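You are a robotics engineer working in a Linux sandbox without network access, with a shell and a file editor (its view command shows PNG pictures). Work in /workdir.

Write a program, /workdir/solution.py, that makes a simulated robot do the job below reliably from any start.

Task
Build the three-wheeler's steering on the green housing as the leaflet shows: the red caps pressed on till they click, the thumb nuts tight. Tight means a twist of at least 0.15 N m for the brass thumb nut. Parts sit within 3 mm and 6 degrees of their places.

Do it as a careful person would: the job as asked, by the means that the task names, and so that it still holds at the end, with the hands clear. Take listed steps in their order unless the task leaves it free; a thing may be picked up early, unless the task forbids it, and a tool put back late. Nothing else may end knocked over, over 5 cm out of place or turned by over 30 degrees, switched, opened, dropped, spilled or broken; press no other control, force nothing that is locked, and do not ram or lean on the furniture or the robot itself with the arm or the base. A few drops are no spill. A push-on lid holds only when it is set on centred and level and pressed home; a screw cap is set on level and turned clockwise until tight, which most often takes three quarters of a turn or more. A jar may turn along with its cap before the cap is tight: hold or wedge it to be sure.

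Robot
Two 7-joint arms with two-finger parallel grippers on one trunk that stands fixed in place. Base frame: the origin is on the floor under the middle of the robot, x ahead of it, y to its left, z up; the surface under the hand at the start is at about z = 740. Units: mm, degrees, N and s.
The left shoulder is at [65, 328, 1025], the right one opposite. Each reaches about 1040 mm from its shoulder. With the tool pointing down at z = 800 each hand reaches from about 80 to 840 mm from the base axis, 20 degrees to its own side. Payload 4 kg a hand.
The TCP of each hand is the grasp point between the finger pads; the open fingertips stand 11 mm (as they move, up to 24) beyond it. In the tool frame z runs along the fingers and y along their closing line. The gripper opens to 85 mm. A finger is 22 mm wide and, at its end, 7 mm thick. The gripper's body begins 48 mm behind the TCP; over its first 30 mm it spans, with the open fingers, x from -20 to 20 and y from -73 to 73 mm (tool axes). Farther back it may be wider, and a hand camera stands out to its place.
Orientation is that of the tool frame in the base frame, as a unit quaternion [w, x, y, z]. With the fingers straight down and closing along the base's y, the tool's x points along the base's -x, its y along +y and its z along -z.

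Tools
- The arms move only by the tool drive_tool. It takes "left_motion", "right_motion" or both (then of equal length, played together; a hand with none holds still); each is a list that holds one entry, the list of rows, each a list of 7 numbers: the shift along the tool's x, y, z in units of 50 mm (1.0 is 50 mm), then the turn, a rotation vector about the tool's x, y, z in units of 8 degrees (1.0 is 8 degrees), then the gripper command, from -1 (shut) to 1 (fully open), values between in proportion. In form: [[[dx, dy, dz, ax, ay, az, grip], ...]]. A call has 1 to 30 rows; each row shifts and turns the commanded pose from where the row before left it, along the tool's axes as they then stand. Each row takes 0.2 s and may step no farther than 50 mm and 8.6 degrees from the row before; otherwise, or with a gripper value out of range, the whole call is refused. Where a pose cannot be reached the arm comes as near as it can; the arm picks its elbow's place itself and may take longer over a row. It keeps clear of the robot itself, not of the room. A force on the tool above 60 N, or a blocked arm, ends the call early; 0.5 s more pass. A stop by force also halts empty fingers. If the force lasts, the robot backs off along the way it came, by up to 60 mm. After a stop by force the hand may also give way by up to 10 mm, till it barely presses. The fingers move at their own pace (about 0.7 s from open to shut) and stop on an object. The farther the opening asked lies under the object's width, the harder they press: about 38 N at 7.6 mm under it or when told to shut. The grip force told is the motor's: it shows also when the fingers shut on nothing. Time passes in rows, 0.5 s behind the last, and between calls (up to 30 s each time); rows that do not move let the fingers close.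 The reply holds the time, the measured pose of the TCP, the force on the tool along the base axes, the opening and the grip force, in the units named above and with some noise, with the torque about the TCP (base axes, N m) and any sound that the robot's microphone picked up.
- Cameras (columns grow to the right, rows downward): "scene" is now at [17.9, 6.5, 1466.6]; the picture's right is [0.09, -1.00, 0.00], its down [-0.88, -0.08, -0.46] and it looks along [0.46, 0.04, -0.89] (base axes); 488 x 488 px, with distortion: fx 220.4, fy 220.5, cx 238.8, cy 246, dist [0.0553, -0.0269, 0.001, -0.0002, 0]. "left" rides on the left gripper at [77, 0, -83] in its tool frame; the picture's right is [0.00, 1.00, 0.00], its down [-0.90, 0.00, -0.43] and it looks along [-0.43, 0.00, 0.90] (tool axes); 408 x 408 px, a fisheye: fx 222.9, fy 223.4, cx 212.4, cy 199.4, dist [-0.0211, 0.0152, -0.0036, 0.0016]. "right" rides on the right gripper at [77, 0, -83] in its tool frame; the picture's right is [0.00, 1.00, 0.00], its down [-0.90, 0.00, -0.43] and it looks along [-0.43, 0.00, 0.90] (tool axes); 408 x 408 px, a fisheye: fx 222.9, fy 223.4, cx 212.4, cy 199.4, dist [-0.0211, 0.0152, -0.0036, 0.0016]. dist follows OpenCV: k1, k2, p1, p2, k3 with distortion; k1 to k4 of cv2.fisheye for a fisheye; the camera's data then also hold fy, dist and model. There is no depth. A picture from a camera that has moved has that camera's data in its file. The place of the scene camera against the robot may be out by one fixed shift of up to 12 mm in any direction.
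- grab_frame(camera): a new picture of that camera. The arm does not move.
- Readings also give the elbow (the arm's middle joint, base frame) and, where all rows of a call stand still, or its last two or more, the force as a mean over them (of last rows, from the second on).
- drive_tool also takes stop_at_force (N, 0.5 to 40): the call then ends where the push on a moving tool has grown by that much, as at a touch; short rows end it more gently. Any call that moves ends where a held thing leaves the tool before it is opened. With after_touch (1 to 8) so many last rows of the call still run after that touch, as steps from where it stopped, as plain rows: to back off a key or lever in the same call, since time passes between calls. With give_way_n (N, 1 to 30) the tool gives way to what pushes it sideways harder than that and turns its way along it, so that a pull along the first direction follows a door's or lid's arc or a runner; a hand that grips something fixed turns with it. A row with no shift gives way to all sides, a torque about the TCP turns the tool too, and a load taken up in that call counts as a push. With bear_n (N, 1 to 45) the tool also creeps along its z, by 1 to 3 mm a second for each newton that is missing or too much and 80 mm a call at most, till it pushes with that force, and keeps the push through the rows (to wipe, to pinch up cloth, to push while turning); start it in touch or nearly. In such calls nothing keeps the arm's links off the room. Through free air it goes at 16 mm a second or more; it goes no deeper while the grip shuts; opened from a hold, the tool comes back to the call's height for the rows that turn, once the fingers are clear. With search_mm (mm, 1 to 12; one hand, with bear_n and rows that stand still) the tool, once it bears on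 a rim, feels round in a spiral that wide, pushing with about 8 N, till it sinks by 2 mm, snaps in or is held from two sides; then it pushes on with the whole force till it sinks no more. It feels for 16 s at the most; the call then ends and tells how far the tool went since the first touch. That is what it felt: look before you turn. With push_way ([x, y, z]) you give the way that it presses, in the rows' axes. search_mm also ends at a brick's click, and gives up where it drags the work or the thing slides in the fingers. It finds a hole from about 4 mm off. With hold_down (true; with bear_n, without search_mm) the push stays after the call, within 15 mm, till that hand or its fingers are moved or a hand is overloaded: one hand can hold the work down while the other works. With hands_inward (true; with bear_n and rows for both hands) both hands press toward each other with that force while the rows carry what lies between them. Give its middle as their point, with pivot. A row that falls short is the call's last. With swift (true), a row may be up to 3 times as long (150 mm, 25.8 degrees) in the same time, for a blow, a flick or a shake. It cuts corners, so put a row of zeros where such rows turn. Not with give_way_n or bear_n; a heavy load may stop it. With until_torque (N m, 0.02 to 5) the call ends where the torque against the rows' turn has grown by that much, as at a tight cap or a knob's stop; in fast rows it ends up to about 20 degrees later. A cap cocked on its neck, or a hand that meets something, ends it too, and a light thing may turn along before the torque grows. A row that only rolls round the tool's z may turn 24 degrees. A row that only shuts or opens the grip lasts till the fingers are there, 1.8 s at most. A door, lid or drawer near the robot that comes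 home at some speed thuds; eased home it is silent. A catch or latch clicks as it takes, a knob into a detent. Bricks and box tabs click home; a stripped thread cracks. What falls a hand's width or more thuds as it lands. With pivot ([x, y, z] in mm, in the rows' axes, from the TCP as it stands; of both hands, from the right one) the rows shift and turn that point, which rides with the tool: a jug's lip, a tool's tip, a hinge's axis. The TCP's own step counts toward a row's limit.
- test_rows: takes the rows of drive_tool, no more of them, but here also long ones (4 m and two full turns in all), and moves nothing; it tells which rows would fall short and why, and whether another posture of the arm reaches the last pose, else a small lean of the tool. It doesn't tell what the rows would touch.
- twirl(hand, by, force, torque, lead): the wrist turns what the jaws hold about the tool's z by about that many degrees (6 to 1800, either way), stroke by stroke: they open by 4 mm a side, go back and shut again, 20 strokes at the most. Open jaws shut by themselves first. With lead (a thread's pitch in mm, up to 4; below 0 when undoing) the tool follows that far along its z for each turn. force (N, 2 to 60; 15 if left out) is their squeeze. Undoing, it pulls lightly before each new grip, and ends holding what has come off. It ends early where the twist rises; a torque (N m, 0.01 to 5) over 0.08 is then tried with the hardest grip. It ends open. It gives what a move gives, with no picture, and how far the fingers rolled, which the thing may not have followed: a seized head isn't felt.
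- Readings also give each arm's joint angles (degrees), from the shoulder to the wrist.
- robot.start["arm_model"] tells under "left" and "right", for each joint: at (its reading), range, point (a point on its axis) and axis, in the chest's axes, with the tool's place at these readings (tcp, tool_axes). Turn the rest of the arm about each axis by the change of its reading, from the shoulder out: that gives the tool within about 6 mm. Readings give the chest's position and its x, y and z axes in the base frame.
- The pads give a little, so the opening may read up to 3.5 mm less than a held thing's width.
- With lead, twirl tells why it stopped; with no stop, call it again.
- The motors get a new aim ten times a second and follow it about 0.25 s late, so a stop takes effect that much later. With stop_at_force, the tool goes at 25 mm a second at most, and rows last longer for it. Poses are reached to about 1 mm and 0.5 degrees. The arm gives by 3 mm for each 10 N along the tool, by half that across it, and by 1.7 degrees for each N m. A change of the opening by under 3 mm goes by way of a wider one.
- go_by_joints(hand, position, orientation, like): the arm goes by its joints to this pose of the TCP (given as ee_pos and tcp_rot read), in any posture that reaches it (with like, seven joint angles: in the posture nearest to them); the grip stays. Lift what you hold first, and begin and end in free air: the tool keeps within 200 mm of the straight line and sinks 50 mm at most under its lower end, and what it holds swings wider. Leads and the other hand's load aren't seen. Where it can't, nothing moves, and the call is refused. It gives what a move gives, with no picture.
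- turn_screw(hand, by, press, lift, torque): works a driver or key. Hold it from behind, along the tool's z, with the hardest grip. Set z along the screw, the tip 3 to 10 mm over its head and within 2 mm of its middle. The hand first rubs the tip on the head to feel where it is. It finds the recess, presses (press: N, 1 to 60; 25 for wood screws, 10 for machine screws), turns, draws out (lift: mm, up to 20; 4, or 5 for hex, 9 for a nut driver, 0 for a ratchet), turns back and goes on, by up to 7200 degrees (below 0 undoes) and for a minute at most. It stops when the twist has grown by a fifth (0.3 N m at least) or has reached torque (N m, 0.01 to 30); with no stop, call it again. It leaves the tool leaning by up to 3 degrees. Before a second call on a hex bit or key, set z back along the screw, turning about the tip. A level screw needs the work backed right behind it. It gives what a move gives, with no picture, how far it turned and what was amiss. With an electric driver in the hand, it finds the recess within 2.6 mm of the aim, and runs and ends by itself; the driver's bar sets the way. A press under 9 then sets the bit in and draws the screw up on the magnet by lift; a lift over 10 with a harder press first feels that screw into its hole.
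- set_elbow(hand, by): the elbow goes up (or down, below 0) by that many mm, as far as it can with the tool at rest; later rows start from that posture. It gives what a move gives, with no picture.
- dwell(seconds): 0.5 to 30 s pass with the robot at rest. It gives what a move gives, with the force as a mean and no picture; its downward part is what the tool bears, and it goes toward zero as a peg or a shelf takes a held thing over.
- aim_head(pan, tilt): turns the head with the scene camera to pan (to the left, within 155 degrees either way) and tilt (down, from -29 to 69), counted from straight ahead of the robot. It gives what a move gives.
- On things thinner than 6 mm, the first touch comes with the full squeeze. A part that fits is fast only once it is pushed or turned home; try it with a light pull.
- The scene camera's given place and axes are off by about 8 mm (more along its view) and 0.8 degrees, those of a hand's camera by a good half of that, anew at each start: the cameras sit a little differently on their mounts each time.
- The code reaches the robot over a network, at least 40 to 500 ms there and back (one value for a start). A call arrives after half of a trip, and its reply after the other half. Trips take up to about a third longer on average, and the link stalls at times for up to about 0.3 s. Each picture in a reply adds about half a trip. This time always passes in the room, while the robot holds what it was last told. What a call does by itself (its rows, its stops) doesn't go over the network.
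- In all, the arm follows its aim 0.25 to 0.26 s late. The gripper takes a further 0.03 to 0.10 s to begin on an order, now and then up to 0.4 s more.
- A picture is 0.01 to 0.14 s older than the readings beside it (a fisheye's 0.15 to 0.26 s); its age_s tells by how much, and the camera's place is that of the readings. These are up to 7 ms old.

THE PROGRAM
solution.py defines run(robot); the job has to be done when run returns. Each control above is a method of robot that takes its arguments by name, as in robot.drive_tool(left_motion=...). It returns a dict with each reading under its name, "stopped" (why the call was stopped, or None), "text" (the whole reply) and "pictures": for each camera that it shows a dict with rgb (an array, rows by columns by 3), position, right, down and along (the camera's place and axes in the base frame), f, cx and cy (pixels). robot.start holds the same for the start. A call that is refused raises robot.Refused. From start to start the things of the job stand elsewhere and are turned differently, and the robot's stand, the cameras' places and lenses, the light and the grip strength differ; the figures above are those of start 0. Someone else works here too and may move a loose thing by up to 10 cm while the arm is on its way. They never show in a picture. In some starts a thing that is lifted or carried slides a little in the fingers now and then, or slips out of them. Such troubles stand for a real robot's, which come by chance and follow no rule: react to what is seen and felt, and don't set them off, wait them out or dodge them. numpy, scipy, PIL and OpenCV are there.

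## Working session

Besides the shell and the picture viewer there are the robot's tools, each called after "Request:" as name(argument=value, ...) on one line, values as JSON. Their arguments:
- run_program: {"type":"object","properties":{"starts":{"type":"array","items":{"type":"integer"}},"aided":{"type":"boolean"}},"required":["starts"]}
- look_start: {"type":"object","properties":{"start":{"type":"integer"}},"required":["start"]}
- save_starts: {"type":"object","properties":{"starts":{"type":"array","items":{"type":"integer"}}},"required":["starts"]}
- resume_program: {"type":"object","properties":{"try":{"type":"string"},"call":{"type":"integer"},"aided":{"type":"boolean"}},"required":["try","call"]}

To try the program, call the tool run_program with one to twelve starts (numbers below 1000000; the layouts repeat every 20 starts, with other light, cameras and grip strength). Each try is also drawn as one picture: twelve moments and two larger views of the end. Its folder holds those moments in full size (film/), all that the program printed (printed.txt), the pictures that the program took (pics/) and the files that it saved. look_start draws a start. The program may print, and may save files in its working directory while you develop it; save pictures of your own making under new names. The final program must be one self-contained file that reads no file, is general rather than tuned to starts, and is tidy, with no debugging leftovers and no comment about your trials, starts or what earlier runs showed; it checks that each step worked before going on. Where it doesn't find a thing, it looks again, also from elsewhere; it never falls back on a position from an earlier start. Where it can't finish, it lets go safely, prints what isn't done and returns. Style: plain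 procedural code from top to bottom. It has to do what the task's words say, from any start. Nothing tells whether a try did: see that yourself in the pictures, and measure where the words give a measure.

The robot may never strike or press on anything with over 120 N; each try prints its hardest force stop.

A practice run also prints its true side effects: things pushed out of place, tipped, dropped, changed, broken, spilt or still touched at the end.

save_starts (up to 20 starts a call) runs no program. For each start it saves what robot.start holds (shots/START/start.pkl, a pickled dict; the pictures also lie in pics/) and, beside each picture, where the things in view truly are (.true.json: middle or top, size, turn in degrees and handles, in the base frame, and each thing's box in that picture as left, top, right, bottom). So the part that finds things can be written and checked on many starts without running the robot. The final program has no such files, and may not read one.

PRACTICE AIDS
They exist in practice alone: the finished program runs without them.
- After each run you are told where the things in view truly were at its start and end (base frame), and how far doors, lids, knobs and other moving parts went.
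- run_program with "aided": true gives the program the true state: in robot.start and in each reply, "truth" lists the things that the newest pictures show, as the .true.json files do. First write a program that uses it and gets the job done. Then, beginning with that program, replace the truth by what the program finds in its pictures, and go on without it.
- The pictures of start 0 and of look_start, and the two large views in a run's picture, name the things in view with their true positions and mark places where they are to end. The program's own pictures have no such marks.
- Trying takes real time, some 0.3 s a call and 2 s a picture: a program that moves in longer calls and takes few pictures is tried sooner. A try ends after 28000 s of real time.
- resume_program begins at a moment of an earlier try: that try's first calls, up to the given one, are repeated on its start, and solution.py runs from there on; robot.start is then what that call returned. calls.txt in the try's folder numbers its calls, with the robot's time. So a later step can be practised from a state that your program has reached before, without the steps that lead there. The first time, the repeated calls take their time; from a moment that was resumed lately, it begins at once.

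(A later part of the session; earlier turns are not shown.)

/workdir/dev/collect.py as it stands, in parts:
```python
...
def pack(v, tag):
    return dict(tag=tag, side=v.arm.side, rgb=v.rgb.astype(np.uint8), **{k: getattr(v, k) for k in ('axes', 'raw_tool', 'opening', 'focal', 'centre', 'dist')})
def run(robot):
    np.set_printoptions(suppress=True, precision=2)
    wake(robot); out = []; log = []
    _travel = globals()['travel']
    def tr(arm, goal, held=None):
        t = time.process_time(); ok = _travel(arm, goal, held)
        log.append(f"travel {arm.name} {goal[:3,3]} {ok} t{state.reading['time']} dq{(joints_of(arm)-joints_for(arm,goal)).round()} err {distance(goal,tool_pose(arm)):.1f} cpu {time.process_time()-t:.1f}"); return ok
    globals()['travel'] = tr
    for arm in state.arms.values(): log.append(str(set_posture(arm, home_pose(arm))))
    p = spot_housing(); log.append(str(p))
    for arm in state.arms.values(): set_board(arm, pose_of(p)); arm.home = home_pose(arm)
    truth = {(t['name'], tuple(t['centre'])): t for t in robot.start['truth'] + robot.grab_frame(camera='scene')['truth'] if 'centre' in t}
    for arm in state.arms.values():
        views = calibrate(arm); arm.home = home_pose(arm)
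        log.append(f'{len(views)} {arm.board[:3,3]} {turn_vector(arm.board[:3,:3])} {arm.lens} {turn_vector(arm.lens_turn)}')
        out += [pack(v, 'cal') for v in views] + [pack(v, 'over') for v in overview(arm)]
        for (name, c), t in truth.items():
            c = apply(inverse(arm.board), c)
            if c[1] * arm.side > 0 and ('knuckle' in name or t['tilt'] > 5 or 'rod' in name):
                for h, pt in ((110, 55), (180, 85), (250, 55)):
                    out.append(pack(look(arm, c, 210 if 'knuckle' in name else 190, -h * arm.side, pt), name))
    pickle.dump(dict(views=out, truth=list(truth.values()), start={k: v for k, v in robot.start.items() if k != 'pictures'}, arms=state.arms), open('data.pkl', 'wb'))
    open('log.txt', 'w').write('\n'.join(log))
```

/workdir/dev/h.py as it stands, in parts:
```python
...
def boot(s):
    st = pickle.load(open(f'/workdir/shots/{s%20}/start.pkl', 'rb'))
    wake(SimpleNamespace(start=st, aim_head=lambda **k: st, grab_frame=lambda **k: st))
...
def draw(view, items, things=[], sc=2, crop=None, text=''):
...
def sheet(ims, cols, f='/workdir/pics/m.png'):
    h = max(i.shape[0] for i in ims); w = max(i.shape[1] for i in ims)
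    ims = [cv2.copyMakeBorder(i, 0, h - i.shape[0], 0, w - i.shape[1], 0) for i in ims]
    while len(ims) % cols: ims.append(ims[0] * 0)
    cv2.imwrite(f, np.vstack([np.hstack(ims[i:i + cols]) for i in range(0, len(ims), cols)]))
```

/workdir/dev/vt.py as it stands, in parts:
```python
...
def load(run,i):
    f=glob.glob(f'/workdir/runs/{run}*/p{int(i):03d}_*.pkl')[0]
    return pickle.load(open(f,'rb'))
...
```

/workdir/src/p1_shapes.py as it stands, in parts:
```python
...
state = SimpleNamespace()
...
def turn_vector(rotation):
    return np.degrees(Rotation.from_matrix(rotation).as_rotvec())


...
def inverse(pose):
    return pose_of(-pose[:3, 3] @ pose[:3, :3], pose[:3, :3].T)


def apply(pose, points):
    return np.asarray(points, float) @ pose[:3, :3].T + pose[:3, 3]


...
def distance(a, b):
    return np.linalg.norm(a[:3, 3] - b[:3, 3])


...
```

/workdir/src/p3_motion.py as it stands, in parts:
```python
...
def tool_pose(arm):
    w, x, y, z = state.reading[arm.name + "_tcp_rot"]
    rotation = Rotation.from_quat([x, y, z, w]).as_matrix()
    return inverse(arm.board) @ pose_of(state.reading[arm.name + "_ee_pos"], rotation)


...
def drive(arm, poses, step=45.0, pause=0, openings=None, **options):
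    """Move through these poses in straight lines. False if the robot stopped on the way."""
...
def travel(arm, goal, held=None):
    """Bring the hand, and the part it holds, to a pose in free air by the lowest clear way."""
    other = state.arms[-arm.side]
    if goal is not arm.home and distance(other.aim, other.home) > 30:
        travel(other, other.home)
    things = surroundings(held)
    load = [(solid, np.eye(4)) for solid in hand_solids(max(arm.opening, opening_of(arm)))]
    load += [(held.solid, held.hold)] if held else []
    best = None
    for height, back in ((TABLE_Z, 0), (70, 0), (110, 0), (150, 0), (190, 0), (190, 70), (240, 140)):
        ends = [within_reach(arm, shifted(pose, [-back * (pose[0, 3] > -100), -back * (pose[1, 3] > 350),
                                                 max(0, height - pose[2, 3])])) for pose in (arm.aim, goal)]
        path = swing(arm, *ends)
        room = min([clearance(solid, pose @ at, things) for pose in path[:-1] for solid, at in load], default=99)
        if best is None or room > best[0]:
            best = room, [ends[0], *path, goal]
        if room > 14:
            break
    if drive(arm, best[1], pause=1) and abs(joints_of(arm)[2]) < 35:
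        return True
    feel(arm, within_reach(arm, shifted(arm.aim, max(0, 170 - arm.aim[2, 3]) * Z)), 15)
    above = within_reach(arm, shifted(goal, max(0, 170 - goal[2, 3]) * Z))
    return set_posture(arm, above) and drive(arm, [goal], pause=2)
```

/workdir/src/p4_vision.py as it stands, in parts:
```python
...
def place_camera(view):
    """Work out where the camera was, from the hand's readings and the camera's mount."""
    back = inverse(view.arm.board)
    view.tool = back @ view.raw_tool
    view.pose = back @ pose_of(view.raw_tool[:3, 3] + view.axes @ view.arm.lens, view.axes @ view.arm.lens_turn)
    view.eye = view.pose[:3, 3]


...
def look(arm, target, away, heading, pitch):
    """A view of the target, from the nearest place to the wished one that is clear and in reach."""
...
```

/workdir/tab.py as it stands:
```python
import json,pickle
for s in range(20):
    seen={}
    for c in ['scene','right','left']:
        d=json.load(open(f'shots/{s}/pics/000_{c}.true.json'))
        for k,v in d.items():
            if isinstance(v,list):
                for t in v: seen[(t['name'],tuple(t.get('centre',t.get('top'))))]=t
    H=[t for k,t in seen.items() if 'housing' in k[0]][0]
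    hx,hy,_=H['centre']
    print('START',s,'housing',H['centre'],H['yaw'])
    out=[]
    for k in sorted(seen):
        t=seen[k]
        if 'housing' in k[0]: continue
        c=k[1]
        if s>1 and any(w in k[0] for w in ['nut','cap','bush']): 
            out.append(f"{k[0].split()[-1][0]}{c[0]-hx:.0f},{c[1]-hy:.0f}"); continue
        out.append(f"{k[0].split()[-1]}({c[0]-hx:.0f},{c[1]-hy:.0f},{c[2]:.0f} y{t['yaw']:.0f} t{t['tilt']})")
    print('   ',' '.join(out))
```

View /workdir/pics/m.png

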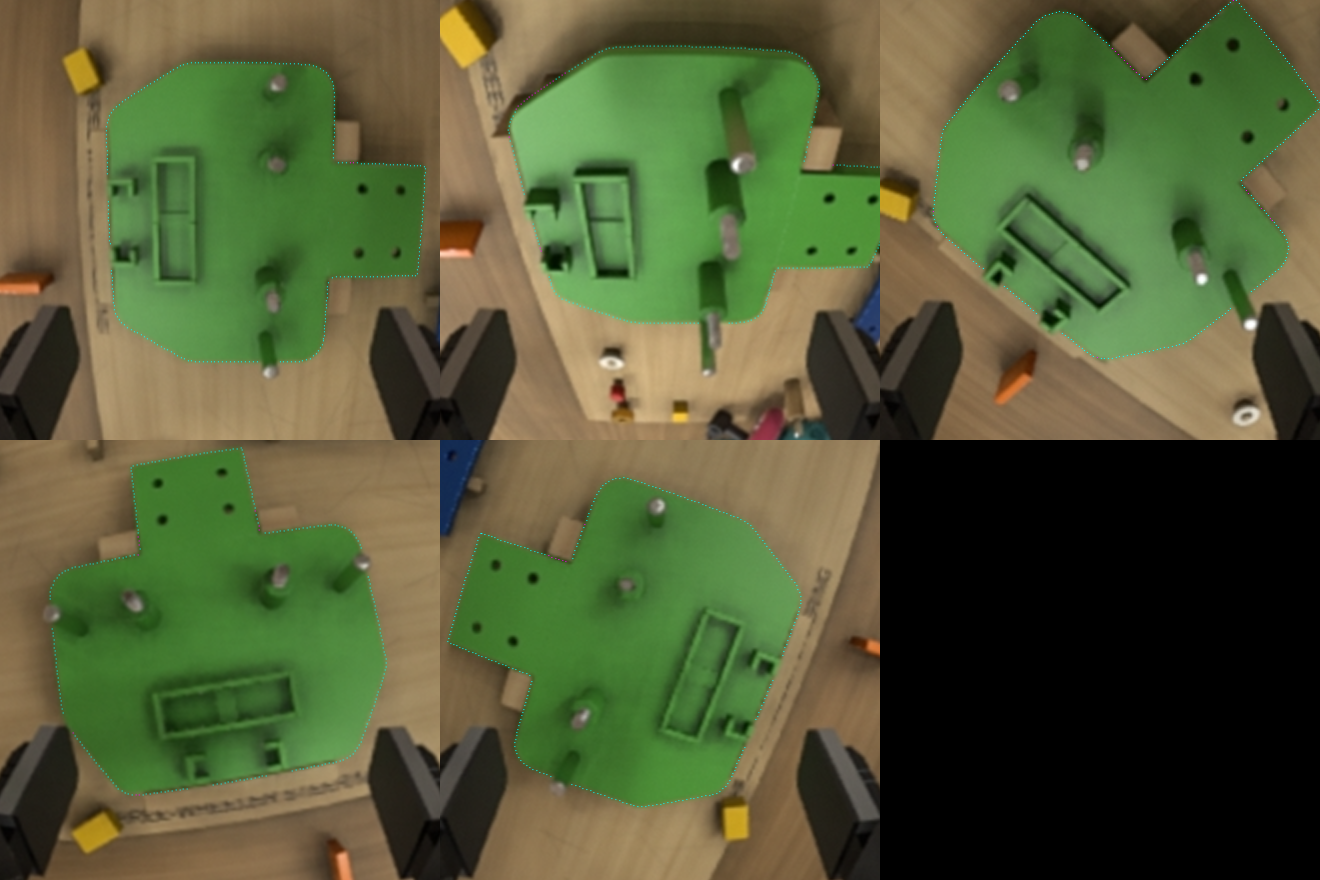

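```bash
cd /workdir && cat > dev/c2.py <<'E'
exec(open('dev/h.py').read())
d=pickle.load(open('runs/010_start2/data.pkl','rb'))
js=[json.load(open(f)) for f in sorted(glob.glob('runs/010_start2/pics/*t.json'))]
for v in d['views']:
    p=min(js,key=lambda p:np.linalg.norm(np.array(p['position'])-apply(v['raw_tool'],[77,0,-83])))
    print(v['side'],v['tag'],np.array(p['position'])-apply(v['raw_tool'],[77,0,-83]), turn_vector(v['axes'].T@v['raw_tool'][:3,:3]))
E
python3 dev/c2.py; cat runs/010_start2/calls.txt | head -30
```

```text
1 over [ 0.01  0.06 -0.71] [ 19.94  19.96 -88.41]
1 over [-0.12 -0.01 -0.75] [ 20.07  19.86 -88.45]
1 over [ 0.26  0.13 -0.93] [ 20.06  19.97 -88.38]
1 over [ 0.34  0.54 -0.56] [ 20.02  19.87 -88.45]
1 pink wheel knuckle [ 0.3  -0.4  -0.57] [ 19.95  20.02 -88.48]
1 pink wheel knuckle [-0.23  0.11 -0.99] [ 20.03  19.84 -88.37]
1 pink wheel knuckle [ 0.67  0.19 -0.45] [ 19.96  19.9  -88.33]
1 silver track rod [ 0.02 -0.05 -0.88] [ 20.12  19.98 -88.4 ]
1 silver track rod [-0.12  0.37 -0.62] [ 19.96  19.83 -88.43]
1 silver track rod [ 0.37  0.19 -0.64] [ 20.    20.03 -88.38]
-1 over [-0.31 -0.61 -0.23] [ 20.03  19.95 -88.47]
-1 over [-0.43 -0.52 -0.08] [ 20.04  19.92 -88.34]
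-1 over [-0.71 -0.44  0.2 ] [ 19.98  19.87 -88.43]
-1 over [-0.71 -0.54  0.2 ] [ 20.    19.85 -88.42]
-1 pink wheel knuckle [-0.25 -0.19  0.2 ] [ 19.94  19.96 -88.38]
-1 pink wheel knuckle [-0.8  -0.32  0.2 ] [ 19.91  19.9  -88.39]
-1 pink wheel knuckle [-0.3  -0.7  -0.13] [ 19.93  19.97 -88.37]
1 11.2 s go_by_joints
2 21.5 s go_by_joints
3 22.7 s aim_head
4 22.9 s grab_frame
5 23.2 s grab_frame
6 26.9 s drive_tool
7 27.1 s grab_frame
8 29.6 s drive_tool
9 29.9 s grab_frame
10 32.9 s drive_tool
11 33.1 s grab_frame
12 36.7 s drive_tool
13 36.9 s grab_frame
14 41.8 s drive_tool
15 44.9 s drive_tool
16 48.2 s go_by_joints
17 49.5 s drive_tool
18 49.7 s grab_frame
19 52.4 s drive_tool
20 52.6 s grab_frame
21 55.2 s drive_tool
22 55.4 s grab_frame
23 57.6 s drive_tool
24 57.8 s grab_frame
25 60.6 s drive_tool
26 60.8 s grab_frame
27 65.4 s drive_tool
28 65.6 s grab_frame
29 68.7 s drive_tool
30 74.0 s drive_tool
```

```bash
cd /workdir && sed -i 's/if drive(arm, best\[1\], pause=1)/if drive(arm, best[1], pause=3)/' src/p3_motion.py && python3 - <<'E'
s=open('dev/collect.py').read()
s=s.replace("if 'centre' in t}","if 'tilt' in t}")
s=s.replace("""cpu {time.process_time()-t:.1f}"); return ok""","""cpu {time.process_time()-t:.1f}")
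        if len(log) < 12: a = tool_pose(arm); drive(arm, [arm.aim], pause=3); log[-1] += f" then {distance(goal,tool_pose(arm)):.1f} moved {distance(a,tool_pose(arm)):.1f}"
        return ok""")
s=s.replace("""    pickle.dump(""","""            elif c[1] * arm.side > 0 and ('block' in name or 'refl' in name or 'cap' in name or 'plate' in name):
                for h, pt in ((130, 60), (200, 75)):
                    out.append(pack(look(arm, c, 170, -h * arm.side, pt), name))
    pickle.dump(""")
open('dev/collect.py','w').write(s)
E
cat src/p1_shapes.py src/p3_motion.py src/p4_vision.py dev/collect.py > solution.py; python3 tab.py | grep -v START | sed -E 's/ [bcn]-[0-9]+,-?[0-9]+//g; s/(plate|board|nut|cap|bush)\([^)]*\)//g' | cat -n
```

```text
     1	       reflector(88,-64,766 y-179 t0) knuckle(-141,-452,772 y120 t125) knuckle(155,459,770 y-103 t145)   rod(46,140,769 y-13 t0)   block(72,-130,760 y58 t0) block(210,238,748 y-150 t0)
     2	       reflector(13,-214,766 y-179 t0) knuckle(-127,145,777 y-11 t24) knuckle(14,-313,782 y12 t35)   rod(139,105,772 y-90 t0)    block(-169,-295,748 y-56 t0) block(-50,-104,760 y-149 t0)
     3	     reflector(-167,-51,754 y-177 t0) knuckle(56,-341,782 y-7 t35) knuckle(159,483,769 y-2 t90) rod(-16,421,750 y-18 t106)  block(-113,88,760 y-66 t0) block(-9,-317,760 y-90 t0)
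     4	     reflector(-110,24,766 y-92 t0) knuckle(70,-291,782 y-63 t35) knuckle(154,345,777 y-180 t24) rod(138,105,772 y-90 t0)  block(70,-63,760 y-99 t0) block(84,57,760 y32 t0)
     5	     reflector(21,-157,766 y-171 t0) knuckle(34,-362,782 y131 t35) knuckle(242,315,770 y-12 t36) rod(-11,178,769 y-106 t0)  block(-120,-234,760 y-31 t0) block(-30,375,760 y40 t0)
     6	     reflector(70,-50,766 y-85 t0) knuckle(113,466,770 y65 t36) knuckle(293,-236,777 y90 t91) rod(67,216,769 y2 t0)  block(-110,159,760 y24 t0) block(76,111,760 y-102 t0)
     7	     reflector(18,-109,766 y-138 t0) knuckle(37,-265,782 y81 t35) knuckle(49,335,782 y18 t35) rod(139,105,772 y-90 t0)  block(89,-83,760 y6 t0) block(91,67,760 y-27 t0)
     8	     reflector(-159,-316,754 y7 t0) knuckle(42,460,770 y145 t36) knuckle(124,-352,782 y73 t35) rod(139,105,772 y-90 t0)  block(50,-173,760 y-45 t0) block(120,219,760 y13 t0)
     9	     reflector(-91,-78,766 y-170 t0) knuckle(58,216,782 y-11 t35) knuckle(180,-363,776 y39 t32) rod(139,125,770 y66 t11)  block(65,-114,760 y-16 t0) block(136,360,760 y115 t0)
    10	     reflector(60,-78,766 y71 t0) knuckle(-14,508,770 y-13 t145) knuckle(139,-325,782 y-168 t35) rod(70,203,769 y166 t0)  block(-139,259,748 y-7 t0) block(-23,-169,760 y47 t0)
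    11	     reflector(80,44,766 y-14 t0) knuckle(-131,209,777 y-2 t24) knuckle(247,-260,770 y-5 t145) rod(120,183,770 y-84 t11)  block(-136,-48,748 y79 t0) block(47,111,760 y95 t0)
    12	     reflector(-70,-406,743 y125 t90) knuckle(-211,-86,770 y7 t35) knuckle(176,307,781 y-78 t35) rod(63,165,769 y-39 t0)  leaflet(293,-1,873 y-90 t0) block(-7,-379,760 y-177 t0) block(74,272,760 y162 t0)
    13	     reflector(23,-306,766 y178 t0) knuckle(28,173,782 y-57 t35) knuckle(293,-238,770 y-32 t145) rod(101,353,769 y-124 t0)  leaflet(290,0,873 y-90 t0) block(-79,371,760 y4 t0) block(90,-80,760 y-179 t0)
    14	     reflector(-165,-201,754 y-74 t0) knuckle(31,-454,772 y-99 t125) knuckle(111,325,801 y-26 t3) rod(-34,185,769 y92 t0)  block(-136,-121,748 y-120 t0) block(-27,-108,760 y-83 t0)
    15	     reflector(202,-303,754 y-2 t0) knuckle(61,-249,793 y178 t18) knuckle(156,355,777 y-180 t24) rod(138,105,772 y-90 t0)  block(-153,-70,748 y-8 t0) block(106,-388,755 y-57 t43)
    16	     reflector(172,-227,766 y-177 t0) knuckle(115,-337,782 y101 t35) knuckle(159,359,777 y-96 t24) rod(139,105,772 y-90 t0)  block(-89,-411,748 y9 t0) block(2,333,760 y-141 t0)
    17	     reflector(-146,-26,743 y44 t90) knuckle(19,-223,782 y-95 t35) knuckle(38,346,782 y-161 t35) rod(84,155,770 y-16 t11)  block(-146,148,748 y87 t90) block(64,-62,760 y-165 t0)
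    18	     reflector(195,-283,754 y75 t0) knuckle(28,209,782 y83 t35) knuckle(48,-189,782 y-118 t35) rod(149,82,772 y-76 t0)  block(-139,-57,748 y-91 t0) block(-93,-399,748 y160 t0)
    19	     reflector(-39,-117,766 y127 t0) knuckle(26,-271,782 y175 t35) knuckle(197,410,773 y84 t45) rod(136,75,772 y91 t0)  block(-100,-88,760 y-176 t0) block(74,-186,760 y167 t0)
    20	     reflector(-171,-279,754 y70 t0) knuckle(76,449,770 y-41 t145) knuckle(215,-377,772 y109 t44) rod(138,105,772 y-90 t0)  block(-104,150,760 y-88 t0) block(-61,-402,748 y-124 t0)
```

Request:
run_program(starts=[20,22,25,29,31,32,33,34,36,39], aided=true)

```text
start 20: the program ran to its end; ended at 235 s after 96 calls; force stops 0; side effects: none; picture: runs/011_start20/film.png
truly, at the start (base frame, mm): white nylon bush middle [566.0, 331.0, 762.0], turned -90.0 degrees; pink wheel knuckle middle [792.0, 595.0, 770.0], turned -103.0 degrees; yellow return block middle [847.0, 374.0, 748.0], turned -150.0 degrees; white nylon bush middle [566.0, -59.0, 762.0], turned -90.0 degrees; pink wheel knuckle middle [496.0, -316.0, 772.0], turned 120.0 degrees; yellow return block middle [709.0, 6.0, 760.0], turned 58.0 degrees; silver track rod middle [683.0, 276.0, 769.0], turned -13.0 degrees; blue clamp plate middle [776.0, 31.0, 766.0], turned -90.0 degrees; orange reflector middle [725.0, 72.0, 766.0], turned -179.0 degrees; red push-on cap middle [566.0, 391.0, 766.0], turned 90.0 degrees; brass thumb nut middle [566.0, 451.0, 766.0], turned 90.0 degrees; red push-on cap middle [566.0, -119.0, 766.0], turned 90.0 degrees; brass thumb nut middle [566.0, -179.0, 766.0], turned 90.0 degrees; green steering housing middle [637.0, 136.0, 811.0], turned -90.0 degrees
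truly, at the end (base frame, mm): white nylon bush middle [566.0, 331.0, 762.0], turned -90.0 degrees; pink wheel knuckle middle [792.0, 595.0, 770.0], turned -103.0 degrees; yellow return block middle [847.0, 374.0, 748.0], turned -150.0 degrees; white nylon bush middle [566.0, -59.0, 762.0], turned -90.0 degrees; pink wheel knuckle middle [496.0, -316.0, 772.0], turned 120.0 degrees; yellow return block middle [709.0, 6.0, 760.0], turned 58.0 degrees; silver track rod middle [683.0, 276.0, 769.0], turned -13.0 degrees; blue clamp plate middle [776.0, 31.0, 766.0], turned -90.0 degrees; orange reflector middle [725.0, 72.0, 766.0], turned -179.0 degrees; red push-on cap middle [566.0, 391.0, 766.0], turned 90.0 degrees; brass thumb nut middle [566.0, 451.0, 766.0], turned 90.0 degrees; red push-on cap middle [566.0, -119.0, 766.0], turned 90.0 degrees; brass thumb nut middle [566.0, -179.0, 766.0], turned 90.0 degrees; green steering housing middle [637.0, 136.0, 811.0], turned -90.0 degrees; steering board middle [666.0, 136.0, 776.0], turned -90.0 degrees; teal t-shirt middle [776.0, -388.0, 775.0], its own corners (two of the hem, then the upper outer ends) [[781.0, -307.0, 742.0], [799.0, -383.0, 741.0], [678.0, -404.0, 741.0], [849.0, -327.0, 743.0]], the middle of its top edge [724.0, -480.0, 742.0], 17% lying open

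start 22: the program ran to its end; ended at 213 s after 96 calls; force stops 0; side effects: none; picture: runs/011_start22/film.png
truly, at the start (base frame, mm): white nylon bush middle [566.0, 231.0, 762.0], turned -90.0 degrees; pink wheel knuckle middle [796.0, 519.0, 769.0], turned -2.0 degrees; yellow return block middle [524.0, 124.0, 760.0], turned -66.0 degrees; white nylon bush middle [566.0, -159.0, 762.0], turned -90.0 degrees; pink wheel knuckle middle [693.0, -306.0, 782.0], turned -7.0 degrees; yellow return block middle [628.0, -281.0, 760.0], turned -90.0 degrees; silver track rod middle [621.0, 457.0, 750.0], turned -18.0 degrees; blue clamp plate middle [776.0, -69.0, 766.0], turned -90.0 degrees; orange reflector middle [470.0, -15.0, 754.0], turned -178.0 degrees; red push-on cap middle [566.0, 291.0, 766.0], turned 90.0 degrees; brass thumb nut middle [566.0, 351.0, 766.0], turned 90.0 degrees; red push-on cap middle [566.0, -219.0, 766.0], turned 90.0 degrees; brass thumb nut middle [566.0, -279.0, 766.0], turned 90.0 degrees; green steering housing middle [638.0, 36.0, 811.0], turned -90.0 degrees; steering board middle [666.0, 36.0, 776.0], turned -90.0 degrees
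truly, at the end (base frame, mm): white nylon bush middle [566.0, 231.0, 762.0], turned -90.0 degrees; pink wheel knuckle middle [796.0, 519.0, 769.0], turned -2.0 degrees; yellow return block middle [524.0, 124.0, 760.0], turned -66.0 degrees; white nylon bush middle [566.0, -159.0, 762.0], turned -90.0 degrees; pink wheel knuckle middle [693.0, -306.0, 782.0], turned -7.0 degrees; yellow return block middle [628.0, -281.0, 760.0], turned -90.0 degrees; silver track rod middle [621.0, 457.0, 750.0], turned -18.0 degrees; blue clamp plate middle [776.0, -69.0, 766.0], turned -90.0 degrees; orange reflector middle [470.0, -15.0, 754.0], turned -178.0 degrees; red push-on cap middle [566.0, 291.0, 766.0], turned 90.0 degrees; brass thumb nut middle [566.0, 351.0, 766.0], turned 90.0 degrees; red push-on cap middle [566.0, -219.0, 766.0], turned 90.0 degrees; brass thumb nut middle [566.0, -279.0, 766.0], turned 90.0 degrees; green steering housing middle [638.0, 36.0, 811.0], turned -90.0 degrees; steering board middle [666.0, 36.0, 776.0], turned -90.0 degrees; teal t-shirt middle [776.0, -488.0, 775.0], its own corners (two of the hem, then the upper outer ends) [[781.0, -407.0, 742.0], [799.0, -483.0, 741.0], [678.0, -504.0, 741.0], [849.0, -427.0, 743.0]], the middle of its top edge [724.0, -580.0, 742.0], 17% lying open

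start 25: the program ran to its end; ended at 238 s after 97 calls; force stops 0; side effects: none; picture: runs/011_start25/film.png
truly, at the start (base frame, mm): white nylon bush middle [516.0, 231.0, 762.0], turned -90.0 degrees; pink wheel knuckle middle [701.0, 502.0, 770.0], turned 65.0 degrees; yellow return block middle [478.0, 195.0, 760.0], turned 24.0 degrees; white nylon bush middle [516.0, -159.0, 762.0], turned -90.0 degrees; pink wheel knuckle middle [881.0, -200.0, 777.0], turned 90.0 degrees; yellow return block middle [664.0, 147.0, 760.0], turned -102.0 degrees; silver track rod middle [655.0, 252.0, 769.0], turned 2.0 degrees; blue clamp plate middle [726.0, -69.0, 766.0], turned -90.0 degrees; orange reflector middle [658.0, -14.0, 766.0], turned -85.0 degrees; red push-on cap middle [516.0, 291.0, 766.0], turned 90.0 degrees; brass thumb nut middle [516.0, 351.0, 766.0], turned 90.0 degrees; red push-on cap middle [516.0, -219.0, 766.0], turned 90.0 degrees; brass thumb nut middle [516.0, -279.0, 766.0], turned 90.0 degrees; green steering housing middle [588.0, 36.0, 811.0], turned -90.0 degrees; steering board middle [616.0, 36.0, 776.0], turned -90.0 degrees; steering leaflet middle [878.0, 36.0, 873.0], turned -90.0 degrees
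truly, at the end (base frame, mm): white nylon bush middle [516.0, 231.0, 762.0], turned -90.0 degrees; pink wheel knuckle middle [701.0, 502.0, 770.0], turned 65.0 degrees; yellow return block middle [478.0, 195.0, 760.0], turned 24.0 degrees; white nylon bush middle [516.0, -159.0, 762.0], turned -90.0 degrees; pink wheel knuckle middle [881.0, -200.0, 777.0], turned 90.0 degrees; yellow return block middle [664.0, 147.0, 760.0], turned -102.0 degrees; silver track rod middle [655.0, 252.0, 769.0], turned 2.0 degrees; blue clamp plate middle [726.0, -69.0, 766.0], turned -90.0 degrees; orange reflector middle [658.0, -14.0, 766.0], turned -85.0 degrees; red push-on cap middle [516.0, 291.0, 766.0], turned 90.0 degrees; brass thumb nut middle [516.0, 351.0, 766.0], turned 90.0 degrees; red push-on cap middle [516.0, -219.0, 766.0], turned 90.0 degrees; brass thumb nut middle [516.0, -279.0, 766.0], turned 90.0 degrees; green steering housing middle [588.0, 36.0, 811.0], turned -90.0 degrees; steering board middle [616.0, 36.0, 776.0], turned -90.0 degrees; teal t-shirt middle [726.0, -488.0, 775.0], its own corners (two of the hem, then the upper outer ends) [[731.0, -407.0, 742.0], [749.0, -483.0, 741.0], [628.0, -504.0, 741.0], [799.0, -427.0, 743.0]], the middle of its top edge [674.0, -580.0, 742.0], 17% lying open

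start 29: the program ran to its end; ended at 245 s after 103 calls; force stops 0; side effects: none; picture: runs/011_start29/film.png
truly, at the start (base frame, mm): white nylon bush middle [516.0, 131.0, 762.0], turned -90.0 degrees; pink wheel knuckle middle [574.0, 444.0, 770.0], turned -13.0 degrees; yellow return block middle [449.0, 195.0, 748.0], turned -7.0 degrees; white nylon bush middle [516.0, -259.0, 762.0], turned -90.0 degrees; pink wheel knuckle middle [727.0, -389.0, 782.0], turned -168.0 degrees; yellow return block middle [565.0, -233.0, 760.0], turned 47.0 degrees; silver track rod middle [658.0, 139.0, 769.0], turned 166.0 degrees; blue clamp plate middle [726.0, -169.0, 766.0], turned -90.0 degrees; orange reflector middle [648.0, -142.0, 766.0], turned 71.0 degrees; red push-on cap middle [516.0, 191.0, 766.0], turned 90.0 degrees; brass thumb nut middle [516.0, 251.0, 766.0], turned 90.0 degrees; red push-on cap middle [516.0, -319.0, 766.0], turned 90.0 degrees; brass thumb nut middle [516.0, -379.0, 766.0], turned 90.0 degrees; green steering housing middle [588.0, -64.0, 811.0], turned -90.0 degrees; steering board middle [616.0, -64.0, 776.0], turned -90.0 degrees
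truly, at the end (base frame, mm): white nylon bush middle [516.0, 131.0, 762.0], turned -90.0 degrees; pink wheel knuckle middle [574.0, 444.0, 770.0], turned -13.0 degrees; yellow return block middle [449.0, 195.0, 748.0], turned -7.0 degrees; white nylon bush middle [516.0, -259.0, 762.0], turned -90.0 degrees; pink wheel knuckle middle [727.0, -389.0, 782.0], turned -168.0 degrees; yellow return block middle [565.0, -233.0, 760.0], turned 47.0 degrees; silver track rod middle [658.0, 139.0, 769.0], turned 166.0 degrees; blue clamp plate middle [726.0, -169.0, 766.0], turned -90.0 degrees; orange reflector middle [648.0, -142.0, 766.0], turned 71.0 degrees; red push-on cap middle [516.0, 191.0, 766.0], turned 90.0 degrees; brass thumb nut middle [516.0, 251.0, 766.0], turned 90.0 degrees; red push-on cap middle [516.0, -319.0, 766.0], turned 90.0 degrees; brass thumb nut middle [516.0, -379.0, 766.0], turned 90.0 degrees; green steering housing middle [588.0, -64.0, 811.0], turned -90.0 degrees; steering board middle [616.0, -64.0, 776.0], turned -90.0 degrees; teal t-shirt middle [726.0, -588.0, 775.0], its own corners (two of the hem, then the upper outer ends) [[731.0, -507.0, 742.0], [749.0, -583.0, 741.0], [628.0, -604.0, 741.0], [799.0, -527.0, 743.0]], the middle of its top edge [674.0, -680.0, 742.0], 17% lying open

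start 31: the program ran to its end; ended at 228 s after 100 calls; force stops 0; side effects: none; picture: runs/011_start31/film.png
truly, at the start (base frame, mm): white nylon bush middle [516.0, 231.0, 762.0], turned -90.0 degrees; pink wheel knuckle middle [763.0, 343.0, 781.0], turned -78.0 degrees; yellow return block middle [661.0, 308.0, 760.0], turned 162.0 degrees; white nylon bush middle [516.0, -159.0, 762.0], turned -90.0 degrees; pink wheel knuckle middle [376.0, -50.0, 770.0], turned 7.0 degrees; yellow return block middle [580.0, -343.0, 760.0], turned -177.0 degrees; silver track rod middle [650.0, 201.0, 769.0], turned -39.0 degrees; blue clamp plate middle [726.0, -69.0, 766.0], turned -90.0 degrees; orange reflector middle [517.0, -370.0, 743.0], turned 125.0 degrees; red push-on cap middle [516.0, 291.0, 766.0], turned 90.0 degrees; brass thumb nut middle [516.0, 351.0, 766.0], turned 90.0 degrees; red push-on cap middle [516.0, -219.0, 766.0], turned 90.0 degrees; brass thumb nut middle [516.0, -279.0, 766.0], turned 90.0 degrees; green steering housing middle [588.0, 36.0, 811.0], turned -90.0 degrees; steering board middle [616.0, 36.0, 776.0], turned -90.0 degrees
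truly, at the end (base frame, mm): white nylon bush middle [516.0, 231.0, 762.0], turned -90.0 degrees; pink wheel knuckle middle [763.0, 343.0, 781.0], turned -78.0 degrees; yellow return block middle [661.0, 308.0, 760.0], turned 162.0 degrees; white nylon bush middle [516.0, -159.0, 762.0], turned -90.0 degrees; pink wheel knuckle middle [376.0, -50.0, 770.0], turned 7.0 degrees; yellow return block middle [580.0, -343.0, 760.0], turned -177.0 degrees; silver track rod middle [650.0, 201.0, 769.0], turned -39.0 degrees; blue clamp plate middle [726.0, -69.0, 766.0], turned -90.0 degrees; orange reflector middle [517.0, -370.0, 743.0], turned 125.0 degrees; red push-on cap middle [516.0, 291.0, 766.0], turned 90.0 degrees; brass thumb nut middle [516.0, 351.0, 766.0], turned 90.0 degrees; red push-on cap middle [516.0, -219.0, 766.0], turned 90.0 degrees; brass thumb nut middle [516.0, -279.0, 766.0], turned 90.0 degrees; green steering housing middle [588.0, 36.0, 811.0], turned -90.0 degrees; steering board middle [616.0, 36.0, 776.0], turned -90.0 degrees; teal t-shirt middle [726.0, -488.0, 775.0], its own corners (two of the hem, then the upper outer ends) [[731.0, -407.0, 742.0], [749.0, -483.0, 741.0], [628.0, -504.0, 741.0], [799.0, -427.0, 743.0]], the middle of its top edge [674.0, -580.0, 742.0], 17% lying open

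start 32: the program ran to its end; ended at 228 s after 99 calls; force stops 0; side effects: none; picture: runs/011_start32/film.png
truly, at the start (base frame, mm): white nylon bush middle [516.0, 181.0, 762.0], turned -90.0 degrees; pink wheel knuckle middle [616.0, 159.0, 782.0], turned -57.0 degrees; yellow return block middle [509.0, 357.0, 760.0], turned 4.0 degrees; white nylon bush middle [516.0, -209.0, 762.0], turned -90.0 degrees; pink wheel knuckle middle [881.0, -252.0, 770.0], turned -32.0 degrees; yellow return block middle [678.0, -94.0, 760.0], turned -179.0 degrees; silver track rod middle [689.0, 339.0, 769.0], turned -124.0 degrees; blue clamp plate middle [726.0, -119.0, 766.0], turned -90.0 degrees; orange reflector middle [611.0, -320.0, 766.0], turned 178.0 degrees; red push-on cap middle [516.0, 241.0, 766.0], turned 90.0 degrees; brass thumb nut middle [516.0, 301.0, 766.0], turned 90.0 degrees; red push-on cap middle [516.0, -269.0, 766.0], turned 90.0 degrees; brass thumb nut middle [516.0, -329.0, 766.0], turned 90.0 degrees; green steering housing middle [588.0, -14.0, 811.0], turned -90.0 degrees; steering board middle [616.0, -14.0, 776.0], turned -90.0 degrees
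truly, at the end (base frame, mm): white nylon bush middle [516.0, 181.0, 762.0], turned -90.0 degrees; pink wheel knuckle middle [616.0, 159.0, 782.0], turned -57.0 degrees; yellow return block middle [509.0, 357.0, 760.0], turned 4.0 degrees; white nylon bush middle [516.0, -209.0, 762.0], turned -90.0 degrees; pink wheel knuckle middle [881.0, -252.0, 770.0], turned -32.0 degrees; yellow return block middle [678.0, -94.0, 760.0], turned -179.0 degrees; silver track rod middle [689.0, 339.0, 769.0], turned -124.0 degrees; blue clamp plate middle [726.0, -119.0, 766.0], turned -90.0 degrees; orange reflector middle [611.0, -320.0, 766.0], turned 178.0 degrees; red push-on cap middle [516.0, 241.0, 766.0], turned 90.0 degrees; brass thumb nut middle [516.0, 301.0, 766.0], turned 90.0 degrees; red push-on cap middle [516.0, -269.0, 766.0], turned 90.0 degrees; brass thumb nut middle [516.0, -329.0, 766.0], turned 90.0 degrees; green steering housing middle [588.0, -14.0, 811.0], turned -90.0 degrees; steering board middle [616.0, -14.0, 776.0], turned -90.0 degrees; teal t-shirt middle [726.0, -538.0, 775.0], its own corners (two of the hem, then the upper outer ends) [[731.0, -457.0, 742.0], [749.0, -533.0, 741.0], [628.0, -554.0, 741.0], [799.0, -477.0, 743.0]], the middle of its top edge [674.0, -630.0, 742.0], 17% lying open

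start 33: the program ran to its end; ended at 210 s after 98 calls; force stops 0; side effects: none; picture: runs/011_start33/film.png
truly, at the start (base frame, mm): white nylon bush middle [566.0, 281.0, 762.0], turned -90.0 degrees; pink wheel knuckle middle [749.0, 412.0, 801.0], turned -26.0 degrees; yellow return block middle [611.0, -22.0, 760.0], turned -83.0 degrees; white nylon bush middle [566.0, -109.0, 762.0], turned -90.0 degrees; pink wheel knuckle middle [669.0, -368.0, 772.0], turned -99.0 degrees; yellow return block middle [502.0, -35.0, 748.0], turned -120.0 degrees; silver track rod middle [604.0, 271.0, 769.0], turned 92.0 degrees; blue clamp plate middle [776.0, -19.0, 766.0], turned -90.0 degrees; orange reflector middle [473.0, -115.0, 754.0], turned -73.0 degrees; red push-on cap middle [566.0, 341.0, 766.0], turned 90.0 degrees; brass thumb nut middle [566.0, 401.0, 766.0], turned 90.0 degrees; red push-on cap middle [566.0, -169.0, 766.0], turned 90.0 degrees; brass thumb nut middle [566.0, -229.0, 766.0], turned 90.0 degrees; green steering housing middle [637.0, 86.0, 811.0], turned -90.0 degrees; steering board middle [666.0, 86.0, 776.0], turned -90.0 degrees
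truly, at the end (base frame, mm): white nylon bush middle [566.0, 281.0, 762.0], turned -90.0 degrees; pink wheel knuckle middle [749.0, 412.0, 801.0], turned -26.0 degrees; yellow return block middle [611.0, -22.0, 760.0], turned -83.0 degrees; white nylon bush middle [566.0, -109.0, 762.0], turned -90.0 degrees; pink wheel knuckle middle [669.0, -368.0, 772.0], turned -99.0 degrees; yellow return block middle [502.0, -35.0, 748.0], turned -120.0 degrees; silver track rod middle [604.0, 271.0, 769.0], turned 92.0 degrees; blue clamp plate middle [776.0, -19.0, 766.0], turned -90.0 degrees; orange reflector middle [473.0, -115.0, 754.0], turned -73.0 degrees; red push-on cap middle [566.0, 341.0, 766.0], turned 90.0 degrees; brass thumb nut middle [566.0, 401.0, 766.0], turned 90.0 degrees; red push-on cap middle [566.0, -169.0, 766.0], turned 90.0 degrees; brass thumb nut middle [566.0, -229.0, 766.0], turned 90.0 degrees; green steering housing middle [637.0, 86.0, 811.0], turned -90.0 degrees; steering board middle [666.0, 86.0, 776.0], turned -90.0 degrees; teal t-shirt middle [776.0, -437.0, 775.0], its own corners (two of the hem, then the upper outer ends) [[781.0, -357.0, 742.0], [799.0, -433.0, 741.0], [678.0, -454.0, 741.0], [849.0, -377.0, 743.0]], the middle of its top edge [724.0, -530.0, 742.0], 17% lying open

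start 34: the program ran to its end; ended at 222 s after 100 calls; force stops 0; side effects: none; picture: runs/011_start34/film.png
truly, at the start (base frame, mm): white nylon bush middle [516.0, 181.0, 762.0], turned -90.0 degrees; pink wheel knuckle middle [744.0, 340.0, 777.0], turned -180.0 degrees; yellow return block middle [435.0, -84.0, 748.0], turned -8.0 degrees; white nylon bush middle [516.0, -209.0, 762.0], turned -90.0 degrees; pink wheel knuckle middle [649.0, -263.0, 793.0], turned 178.0 degrees; yellow return block middle [694.0, -402.0, 755.0], turned -57.0 degrees; silver track rod middle [726.0, 91.0, 772.0], turned -90.0 degrees; blue clamp plate middle [726.0, -119.0, 766.0], turned -90.0 degrees; orange reflector middle [790.0, -317.0, 754.0], turned -2.0 degrees; red push-on cap middle [516.0, 241.0, 766.0], turned 90.0 degrees; brass thumb nut middle [516.0, 301.0, 766.0], turned 90.0 degrees; red push-on cap middle [516.0, -269.0, 766.0], turned 90.0 degrees; brass thumb nut middle [516.0, -329.0, 766.0], turned 90.0 degrees; green steering housing middle [588.0, -14.0, 811.0], turned -90.0 degrees; steering board middle [616.0, -14.0, 776.0], turned -90.0 degrees; steering leaflet middle [878.0, -14.0, 873.0], turned -90.0 degrees
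truly, at the end (base frame, mm): white nylon bush middle [516.0, 181.0, 762.0], turned -90.0 degrees; pink wheel knuckle middle [744.0, 340.0, 777.0], turned -180.0 degrees; yellow return block middle [435.0, -84.0, 748.0], turned -8.0 degrees; white nylon bush middle [516.0, -209.0, 762.0], turned -90.0 degrees; pink wheel knuckle middle [573.0, -242.0, 787.0], turned 12.0 degrees; yellow return block middle [694.0, -402.0, 755.0], turned -57.0 degrees; silver track rod middle [726.0, 91.0, 772.0], turned -90.0 degrees; blue clamp plate middle [726.0, -119.0, 766.0], turned -90.0 degrees; orange reflector middle [790.0, -317.0, 754.0], turned -2.0 degrees; red push-on cap middle [516.0, 241.0, 766.0], turned 90.0 degrees; brass thumb nut middle [516.0, 301.0, 766.0], turned 90.0 degrees; red push-on cap middle [516.0, -269.0, 766.0], turned 89.0 degrees; brass thumb nut middle [516.0, -329.0, 766.0], turned 90.0 degrees; green steering housing middle [588.0, -14.0, 811.0], turned -90.0 degrees; steering board middle [616.0, -14.0, 776.0], turned -90.0 degrees; teal t-shirt middle [726.0, -538.0, 775.0], its own corners (two of the hem, then the upper outer ends) [[731.0, -457.0, 742.0], [749.0, -533.0, 741.0], [628.0, -554.0, 741.0], [799.0, -477.0, 743.0]], the middle of its top edge [674.0, -630.0, 742.0], 17% lying open

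start 36: the program ran to its end; ended at 222 s after 102 calls; force stops 0; side effects: none; picture: runs/011_start36/film.png
truly, at the start (base frame, mm): white nylon bush middle [516.0, 231.0, 762.0], turned -90.0 degrees; pink wheel knuckle middle [626.0, 383.0, 782.0], turned -161.0 degrees; yellow return block middle [442.0, 185.0, 748.0], turned 87.0 degrees; white nylon bush middle [516.0, -159.0, 762.0], turned -90.0 degrees; pink wheel knuckle middle [607.0, -187.0, 782.0], turned -95.0 degrees; yellow return block middle [652.0, -26.0, 760.0], turned -165.0 degrees; silver track rod middle [672.0, 192.0, 770.0], turned -16.0 degrees; blue clamp plate middle [726.0, -69.0, 766.0], turned -90.0 degrees; orange reflector middle [442.0, 10.0, 743.0], turned 44.0 degrees; red push-on cap middle [516.0, 291.0, 766.0], turned 90.0 degrees; brass thumb nut middle [516.0, 351.0, 766.0], turned 90.0 degrees; red push-on cap middle [516.0, -219.0, 766.0], turned 90.0 degrees; brass thumb nut middle [516.0, -279.0, 766.0], turned 90.0 degrees; green steering housing middle [587.0, 36.0, 811.0], turned -90.0 degrees; steering board middle [616.0, 36.0, 776.0], turned -90.0 degrees
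truly, at the end (base frame, mm): white nylon bush middle [516.0, 231.0, 762.0], turned -90.0 degrees; pink wheel knuckle middle [626.0, 383.0, 782.0], turned -161.0 degrees; yellow return block middle [442.0, 185.0, 748.0], turned 87.0 degrees; white nylon bush middle [516.0, -159.0, 762.0], turned -90.0 degrees; pink wheel knuckle middle [607.0, -187.0, 782.0], turned -95.0 degrees; yellow return block middle [652.0, -26.0, 760.0], turned -165.0 degrees; silver track rod middle [672.0, 192.0, 770.0], turned -16.0 degrees; blue clamp plate middle [726.0, -69.0, 766.0], turned -90.0 degrees; orange reflector middle [442.0, 10.0, 743.0], turned 44.0 degrees; red push-on cap middle [516.0, 291.0, 766.0], turned 90.0 degrees; brass thumb nut middle [516.0, 351.0, 766.0], turned 90.0 degrees; red push-on cap middle [516.0, -219.0, 766.0], turned 90.0 degrees; brass thumb nut middle [516.0, -279.0, 766.0], turned 90.0 degrees; green steering housing middle [587.0, 36.0, 811.0], turned -90.0 degrees; steering board middle [616.0, 36.0, 776.0], turned -90.0 degrees; teal t-shirt middle [726.0, -488.0, 775.0], its own corners (two of the hem, then the upper outer ends) [[731.0, -407.0, 742.0], [749.0, -483.0, 741.0], [628.0, -504.0, 741.0], [799.0, -427.0, 743.0]], the middle of its top edge [674.0, -580.0, 742.0], 17% lying open

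start 39: the program ran to its end; ended at 237 s after 102 calls; force stops 0; side effects: none; picture: runs/011_start39/film.png
truly, at the start (base frame, mm): white nylon bush middle [516.0, 231.0, 762.0], turned -90.0 degrees; pink wheel knuckle middle [664.0, 485.0, 770.0], turned -41.0 degrees; yellow return block middle [484.0, 186.0, 760.0], turned -88.0 degrees; white nylon bush middle [516.0, -159.0, 762.0], turned -90.0 degrees; pink wheel knuckle middle [803.0, -341.0, 772.0], turned 109.0 degrees; yellow return block middle [527.0, -366.0, 748.0], turned -124.0 degrees; silver track rod middle [726.0, 141.0, 772.0], turned -90.0 degrees; blue clamp plate middle [726.0, -69.0, 766.0], turned -90.0 degrees; orange reflector middle [417.0, -243.0, 754.0], turned 70.0 degrees; red push-on cap middle [516.0, 291.0, 766.0], turned 90.0 degrees; brass thumb nut middle [516.0, 351.0, 766.0], turned 90.0 degrees; red push-on cap middle [516.0, -219.0, 766.0], turned 90.0 degrees; brass thumb nut middle [516.0, -279.0, 766.0], turned 90.0 degrees; green steering housing middle [588.0, 36.0, 811.0], turned -90.0 degrees; steering board middle [616.0, 36.0, 776.0], turned -90.0 degrees
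truly, at the end (base frame, mm): white nylon bush middle [516.0, 231.0, 762.0], turned -90.0 degrees; pink wheel knuckle middle [664.0, 485.0, 770.0], turned -41.0 degrees; yellow return block middle [484.0, 186.0, 760.0], turned -88.0 degrees; white nylon bush middle [516.0, -159.0, 762.0], turned -90.0 degrees; pink wheel knuckle middle [803.0, -341.0, 772.0], turned 109.0 degrees; yellow return block middle [527.0, -366.0, 748.0], turned -124.0 degrees; silver track rod middle [726.0, 141.0, 772.0], turned -90.0 degrees; blue clamp plate middle [726.0, -69.0, 766.0], turned -90.0 degrees; orange reflector middle [417.0, -243.0, 754.0], turned 70.0 degrees; red push-on cap middle [516.0, 291.0, 766.0], turned 90.0 degrees; brass thumb nut middle [516.0, 351.0, 766.0], turned 90.0 degrees; red push-on cap middle [516.0, -219.0, 766.0], turned 90.0 degrees; brass thumb nut middle [516.0, -279.0, 766.0], turned 90.0 degrees; green steering housing middle [588.0, 36.0, 811.0], turned -90.0 degrees; steering board middle [616.0, 36.0, 776.0], turned -90.0 degrees; teal t-shirt middle [726.0, -488.0, 775.0], its own corners (two of the hem, then the upper outer ends) [[731.0, -407.0, 742.0], [749.0, -483.0, 741.0], [628.0, -504.0, 741.0], [799.0, -427.0, 743.0]], the middle of its top edge [674.0, -580.0, 742.0], 17% lying open
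```

```bash
cd /workdir; head -13 runs/011_start20/log.txt; grep -h -v travel runs/011*/log.txt | grep -v True; grep False runs/011*/log.txt
```

```text
True
True
[636.01 146.17 792.  ]
travel left [  0.   -26.97 133.57] True t27.6 dq[ -6.  -0.  21.   2. -16.  -2.   7.] err 4.2 cpu 0.0 then 4.2 moved 0.1
travel left [-0.   49.8  95.22] True t33.4 dq[-1. -0.  2.  0. -2.  0.  1.] err 2.3 cpu 0.0 then 2.3 moved 0.1
travel left [  6.11   6.11 107.11] True t39.2 dq[-1.  0.  3. -0. -3.  0.  2.] err 0.6 cpu 0.0 then 0.6 moved 0.0
travel left [-31.46   5.55 112.54] True t45.6 dq[ 5.  0. -6. -0.  7.  0. -6.] err 1.3 cpu 0.0 then 1.3 moved 0.1
travel left [ -5.68  15.61 125.5 ] True t60.1 dq[ 0. -0. -1. -0.  0.  0. -0.] err 2.6 cpu 0.0 then 2.6 moved 0.2
5 [636.27 136.23 791.59] [0.   0.   0.31] [   1.57  -34.37 -100.63] [-0.37  0.39 -0.17]
travel left [ -9.38 200.   167.08] True t66.5 dq[-17.   1.  23.   1. -22.   2.  20.] err 0.6 cpu 0.0 then 0.6 moved 0.0
travel left [ -9.38 420.   167.08] True t72.1 dq[ -9.  -0.  13.   1. -11.   3.   9.] err 2.8 cpu 0.0 then 2.8 moved 0.1
travel left [-98.35 420.   166.55] True t77.2 dq[-14.   1.  23.   0. -14.   2.  11.] err 1.7 cpu 0.0
travel left [-98.35 170.   166.55] True t81.1 dq[-15.   1.  22.   1. -11.   0.  11.] err 3.8 cpu 0.0
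[636.01 146.17 792.  ]
5 [636.27 136.23 791.59] [0.   0.   0.31] [   1.57  -34.37 -100.63] [-0.37  0.39 -0.17]
5 [636.31 136.14 791.74] [0.   0.   0.31] [   3.33  -29.18 -109.72] [-0.34  0.54 -0.5 ]
[649.27  33.06 792.  ]
5 [636.29  35.84 791.88] [0.   0.   0.17] [  -0.77  -30.56 -107.85] [-0.4  -0.03  0.13]
5 [636.31  35.72 791.32] [0.   0.   0.84] [  -8.9   -33.78 -109.89] [ 0.06  0.76 -0.42]
[580.75  46.72 792.  ]
5 [586.23  35.77 791.85] [0.   0.   0.37] [  -1.06  -33.5  -102.77] [ 0.02 -0.38 -0.19]
5 [586.26  35.81 791.58] [0.   0.   0.09] [   2.37  -32.93 -103.71] [-0.75 -0.06 -0.03]
[600.88 -55.16 792.  ]
5 [586.25 -63.6  791.4 ] [0.   0.   0.18] [   4.56  -35.34 -115.92] [ 0.57 -0.1   0.23]
5 [586.04 -63.53 792.12] [ 0.    0.   -0.27] [   4.52  -32.82 -118.77] [-0.04  0.05  0.96]
[586.85  33.08 792.  ]
5 [586.24  36.07 791.65] [0.   0.   0.59] [   2.91  -41.87 -106.56] [-0.49  0.29  0.05]
5 [586.21  35.86 792.02] [0.   0.   0.32] [  -3.57  -35.45 -101.46] [ 0.15  0.44 -0.34]
[611.49 -16.62 792.  ]
5 [586.22 -14.16 791.83] [0.   0.   0.55] [   2.25  -30.67 -116.42] [-0.07  0.76 -0.92]
5 [586.22 -13.99 791.63] [0.   0.   0.14] [   3.06  -28.49 -111.4 ] [-0.19  0.23 -0.33]
[632.6   71.28 792.  ]
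5 [636.15  86.25 791.89] [0.   0.   0.02] [   1.9   -32.95 -106.02] [0.37 0.08 0.39]
5 [636.02  86.36 791.62] [0.   0.   0.14] [   2.11  -34.14 -114.31] [ 0.29 -0.31  0.14]
[592.36 -14.15 792.  ]
5 [585.88 -14.27 791.54] [0.   0.   0.02] [   0.65  -38.98 -114.38] [ 0.17  0.41 -0.14]
5 [585.77 -14.35 792.05] [ 0.    0.   -0.04] [   1.81  -32.82 -114.33] [-0.72  0.37  0.23]
[571.84  45.8  792.  ]
5 [586.23  36.26 791.47] [0.   0.   0.14] [  -1.41  -34.58 -108.79] [-0.17  0.29  0.1 ]
5 [586.17  36.22 791.75] [0.   0.   0.11] [  -0.11  -34.09 -112.8 ] [ 0.1   0.28 -0.14]
[574.32  28.17 792.  ]
5 [586.23  35.83 791.42] [0.   0.   0.23] [   3.31  -34.75 -116.91] [-0.1  0.6  0.2]
5 [586.23  35.92 791.28] [ 0.    0.   -0.04] [   1.27  -32.14 -118.15] [-0.24  0.3   0.02]
```

```bash
cd /workdir
cat >> dev/h.py <<'E'
def load(run):
    d = pickle.load(open(f'{run}/data.pkl', 'rb')); boot(int(run.split('start')[1]))
    state.arms = d['arms']; vs = []
    for p in d['views']:
        v = SimpleNamespace(**p); v.arm = state.arms[v.side]; v.rgb = v.rgb.astype(np.float32); v.maps = {}; place_camera(v); vs.append(v)
    for t in d['truth']: t['c'] = apply(inverse(state.arms[1].board), t['centre'])
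    return vs, d['truth']
RUNS = sorted(glob.glob('/workdir/runs/011*'))
def raw(v, sc=1, text=''): return draw(v, [], sc=sc, text=text)
E
cat > dev/c3.py <<'E'
exec(open('dev/h.py').read())
ims=[]
for r in RUNS:
    vs,tr=load(r); o=[v for v in vs if v.tag=='over']
    ims+=[raw(o[1],.75,r[-2:]),raw(o[5],.75,r[-2:])]
sheet(ims,5)
vs,tr=load(RUNS[7]); sheet([raw(v,.7,v.tag) for v in vs if v.side==-1][4:16],4,'pics/m2.png')
E
python3 dev/c3.py
```

```text
(no output)
```

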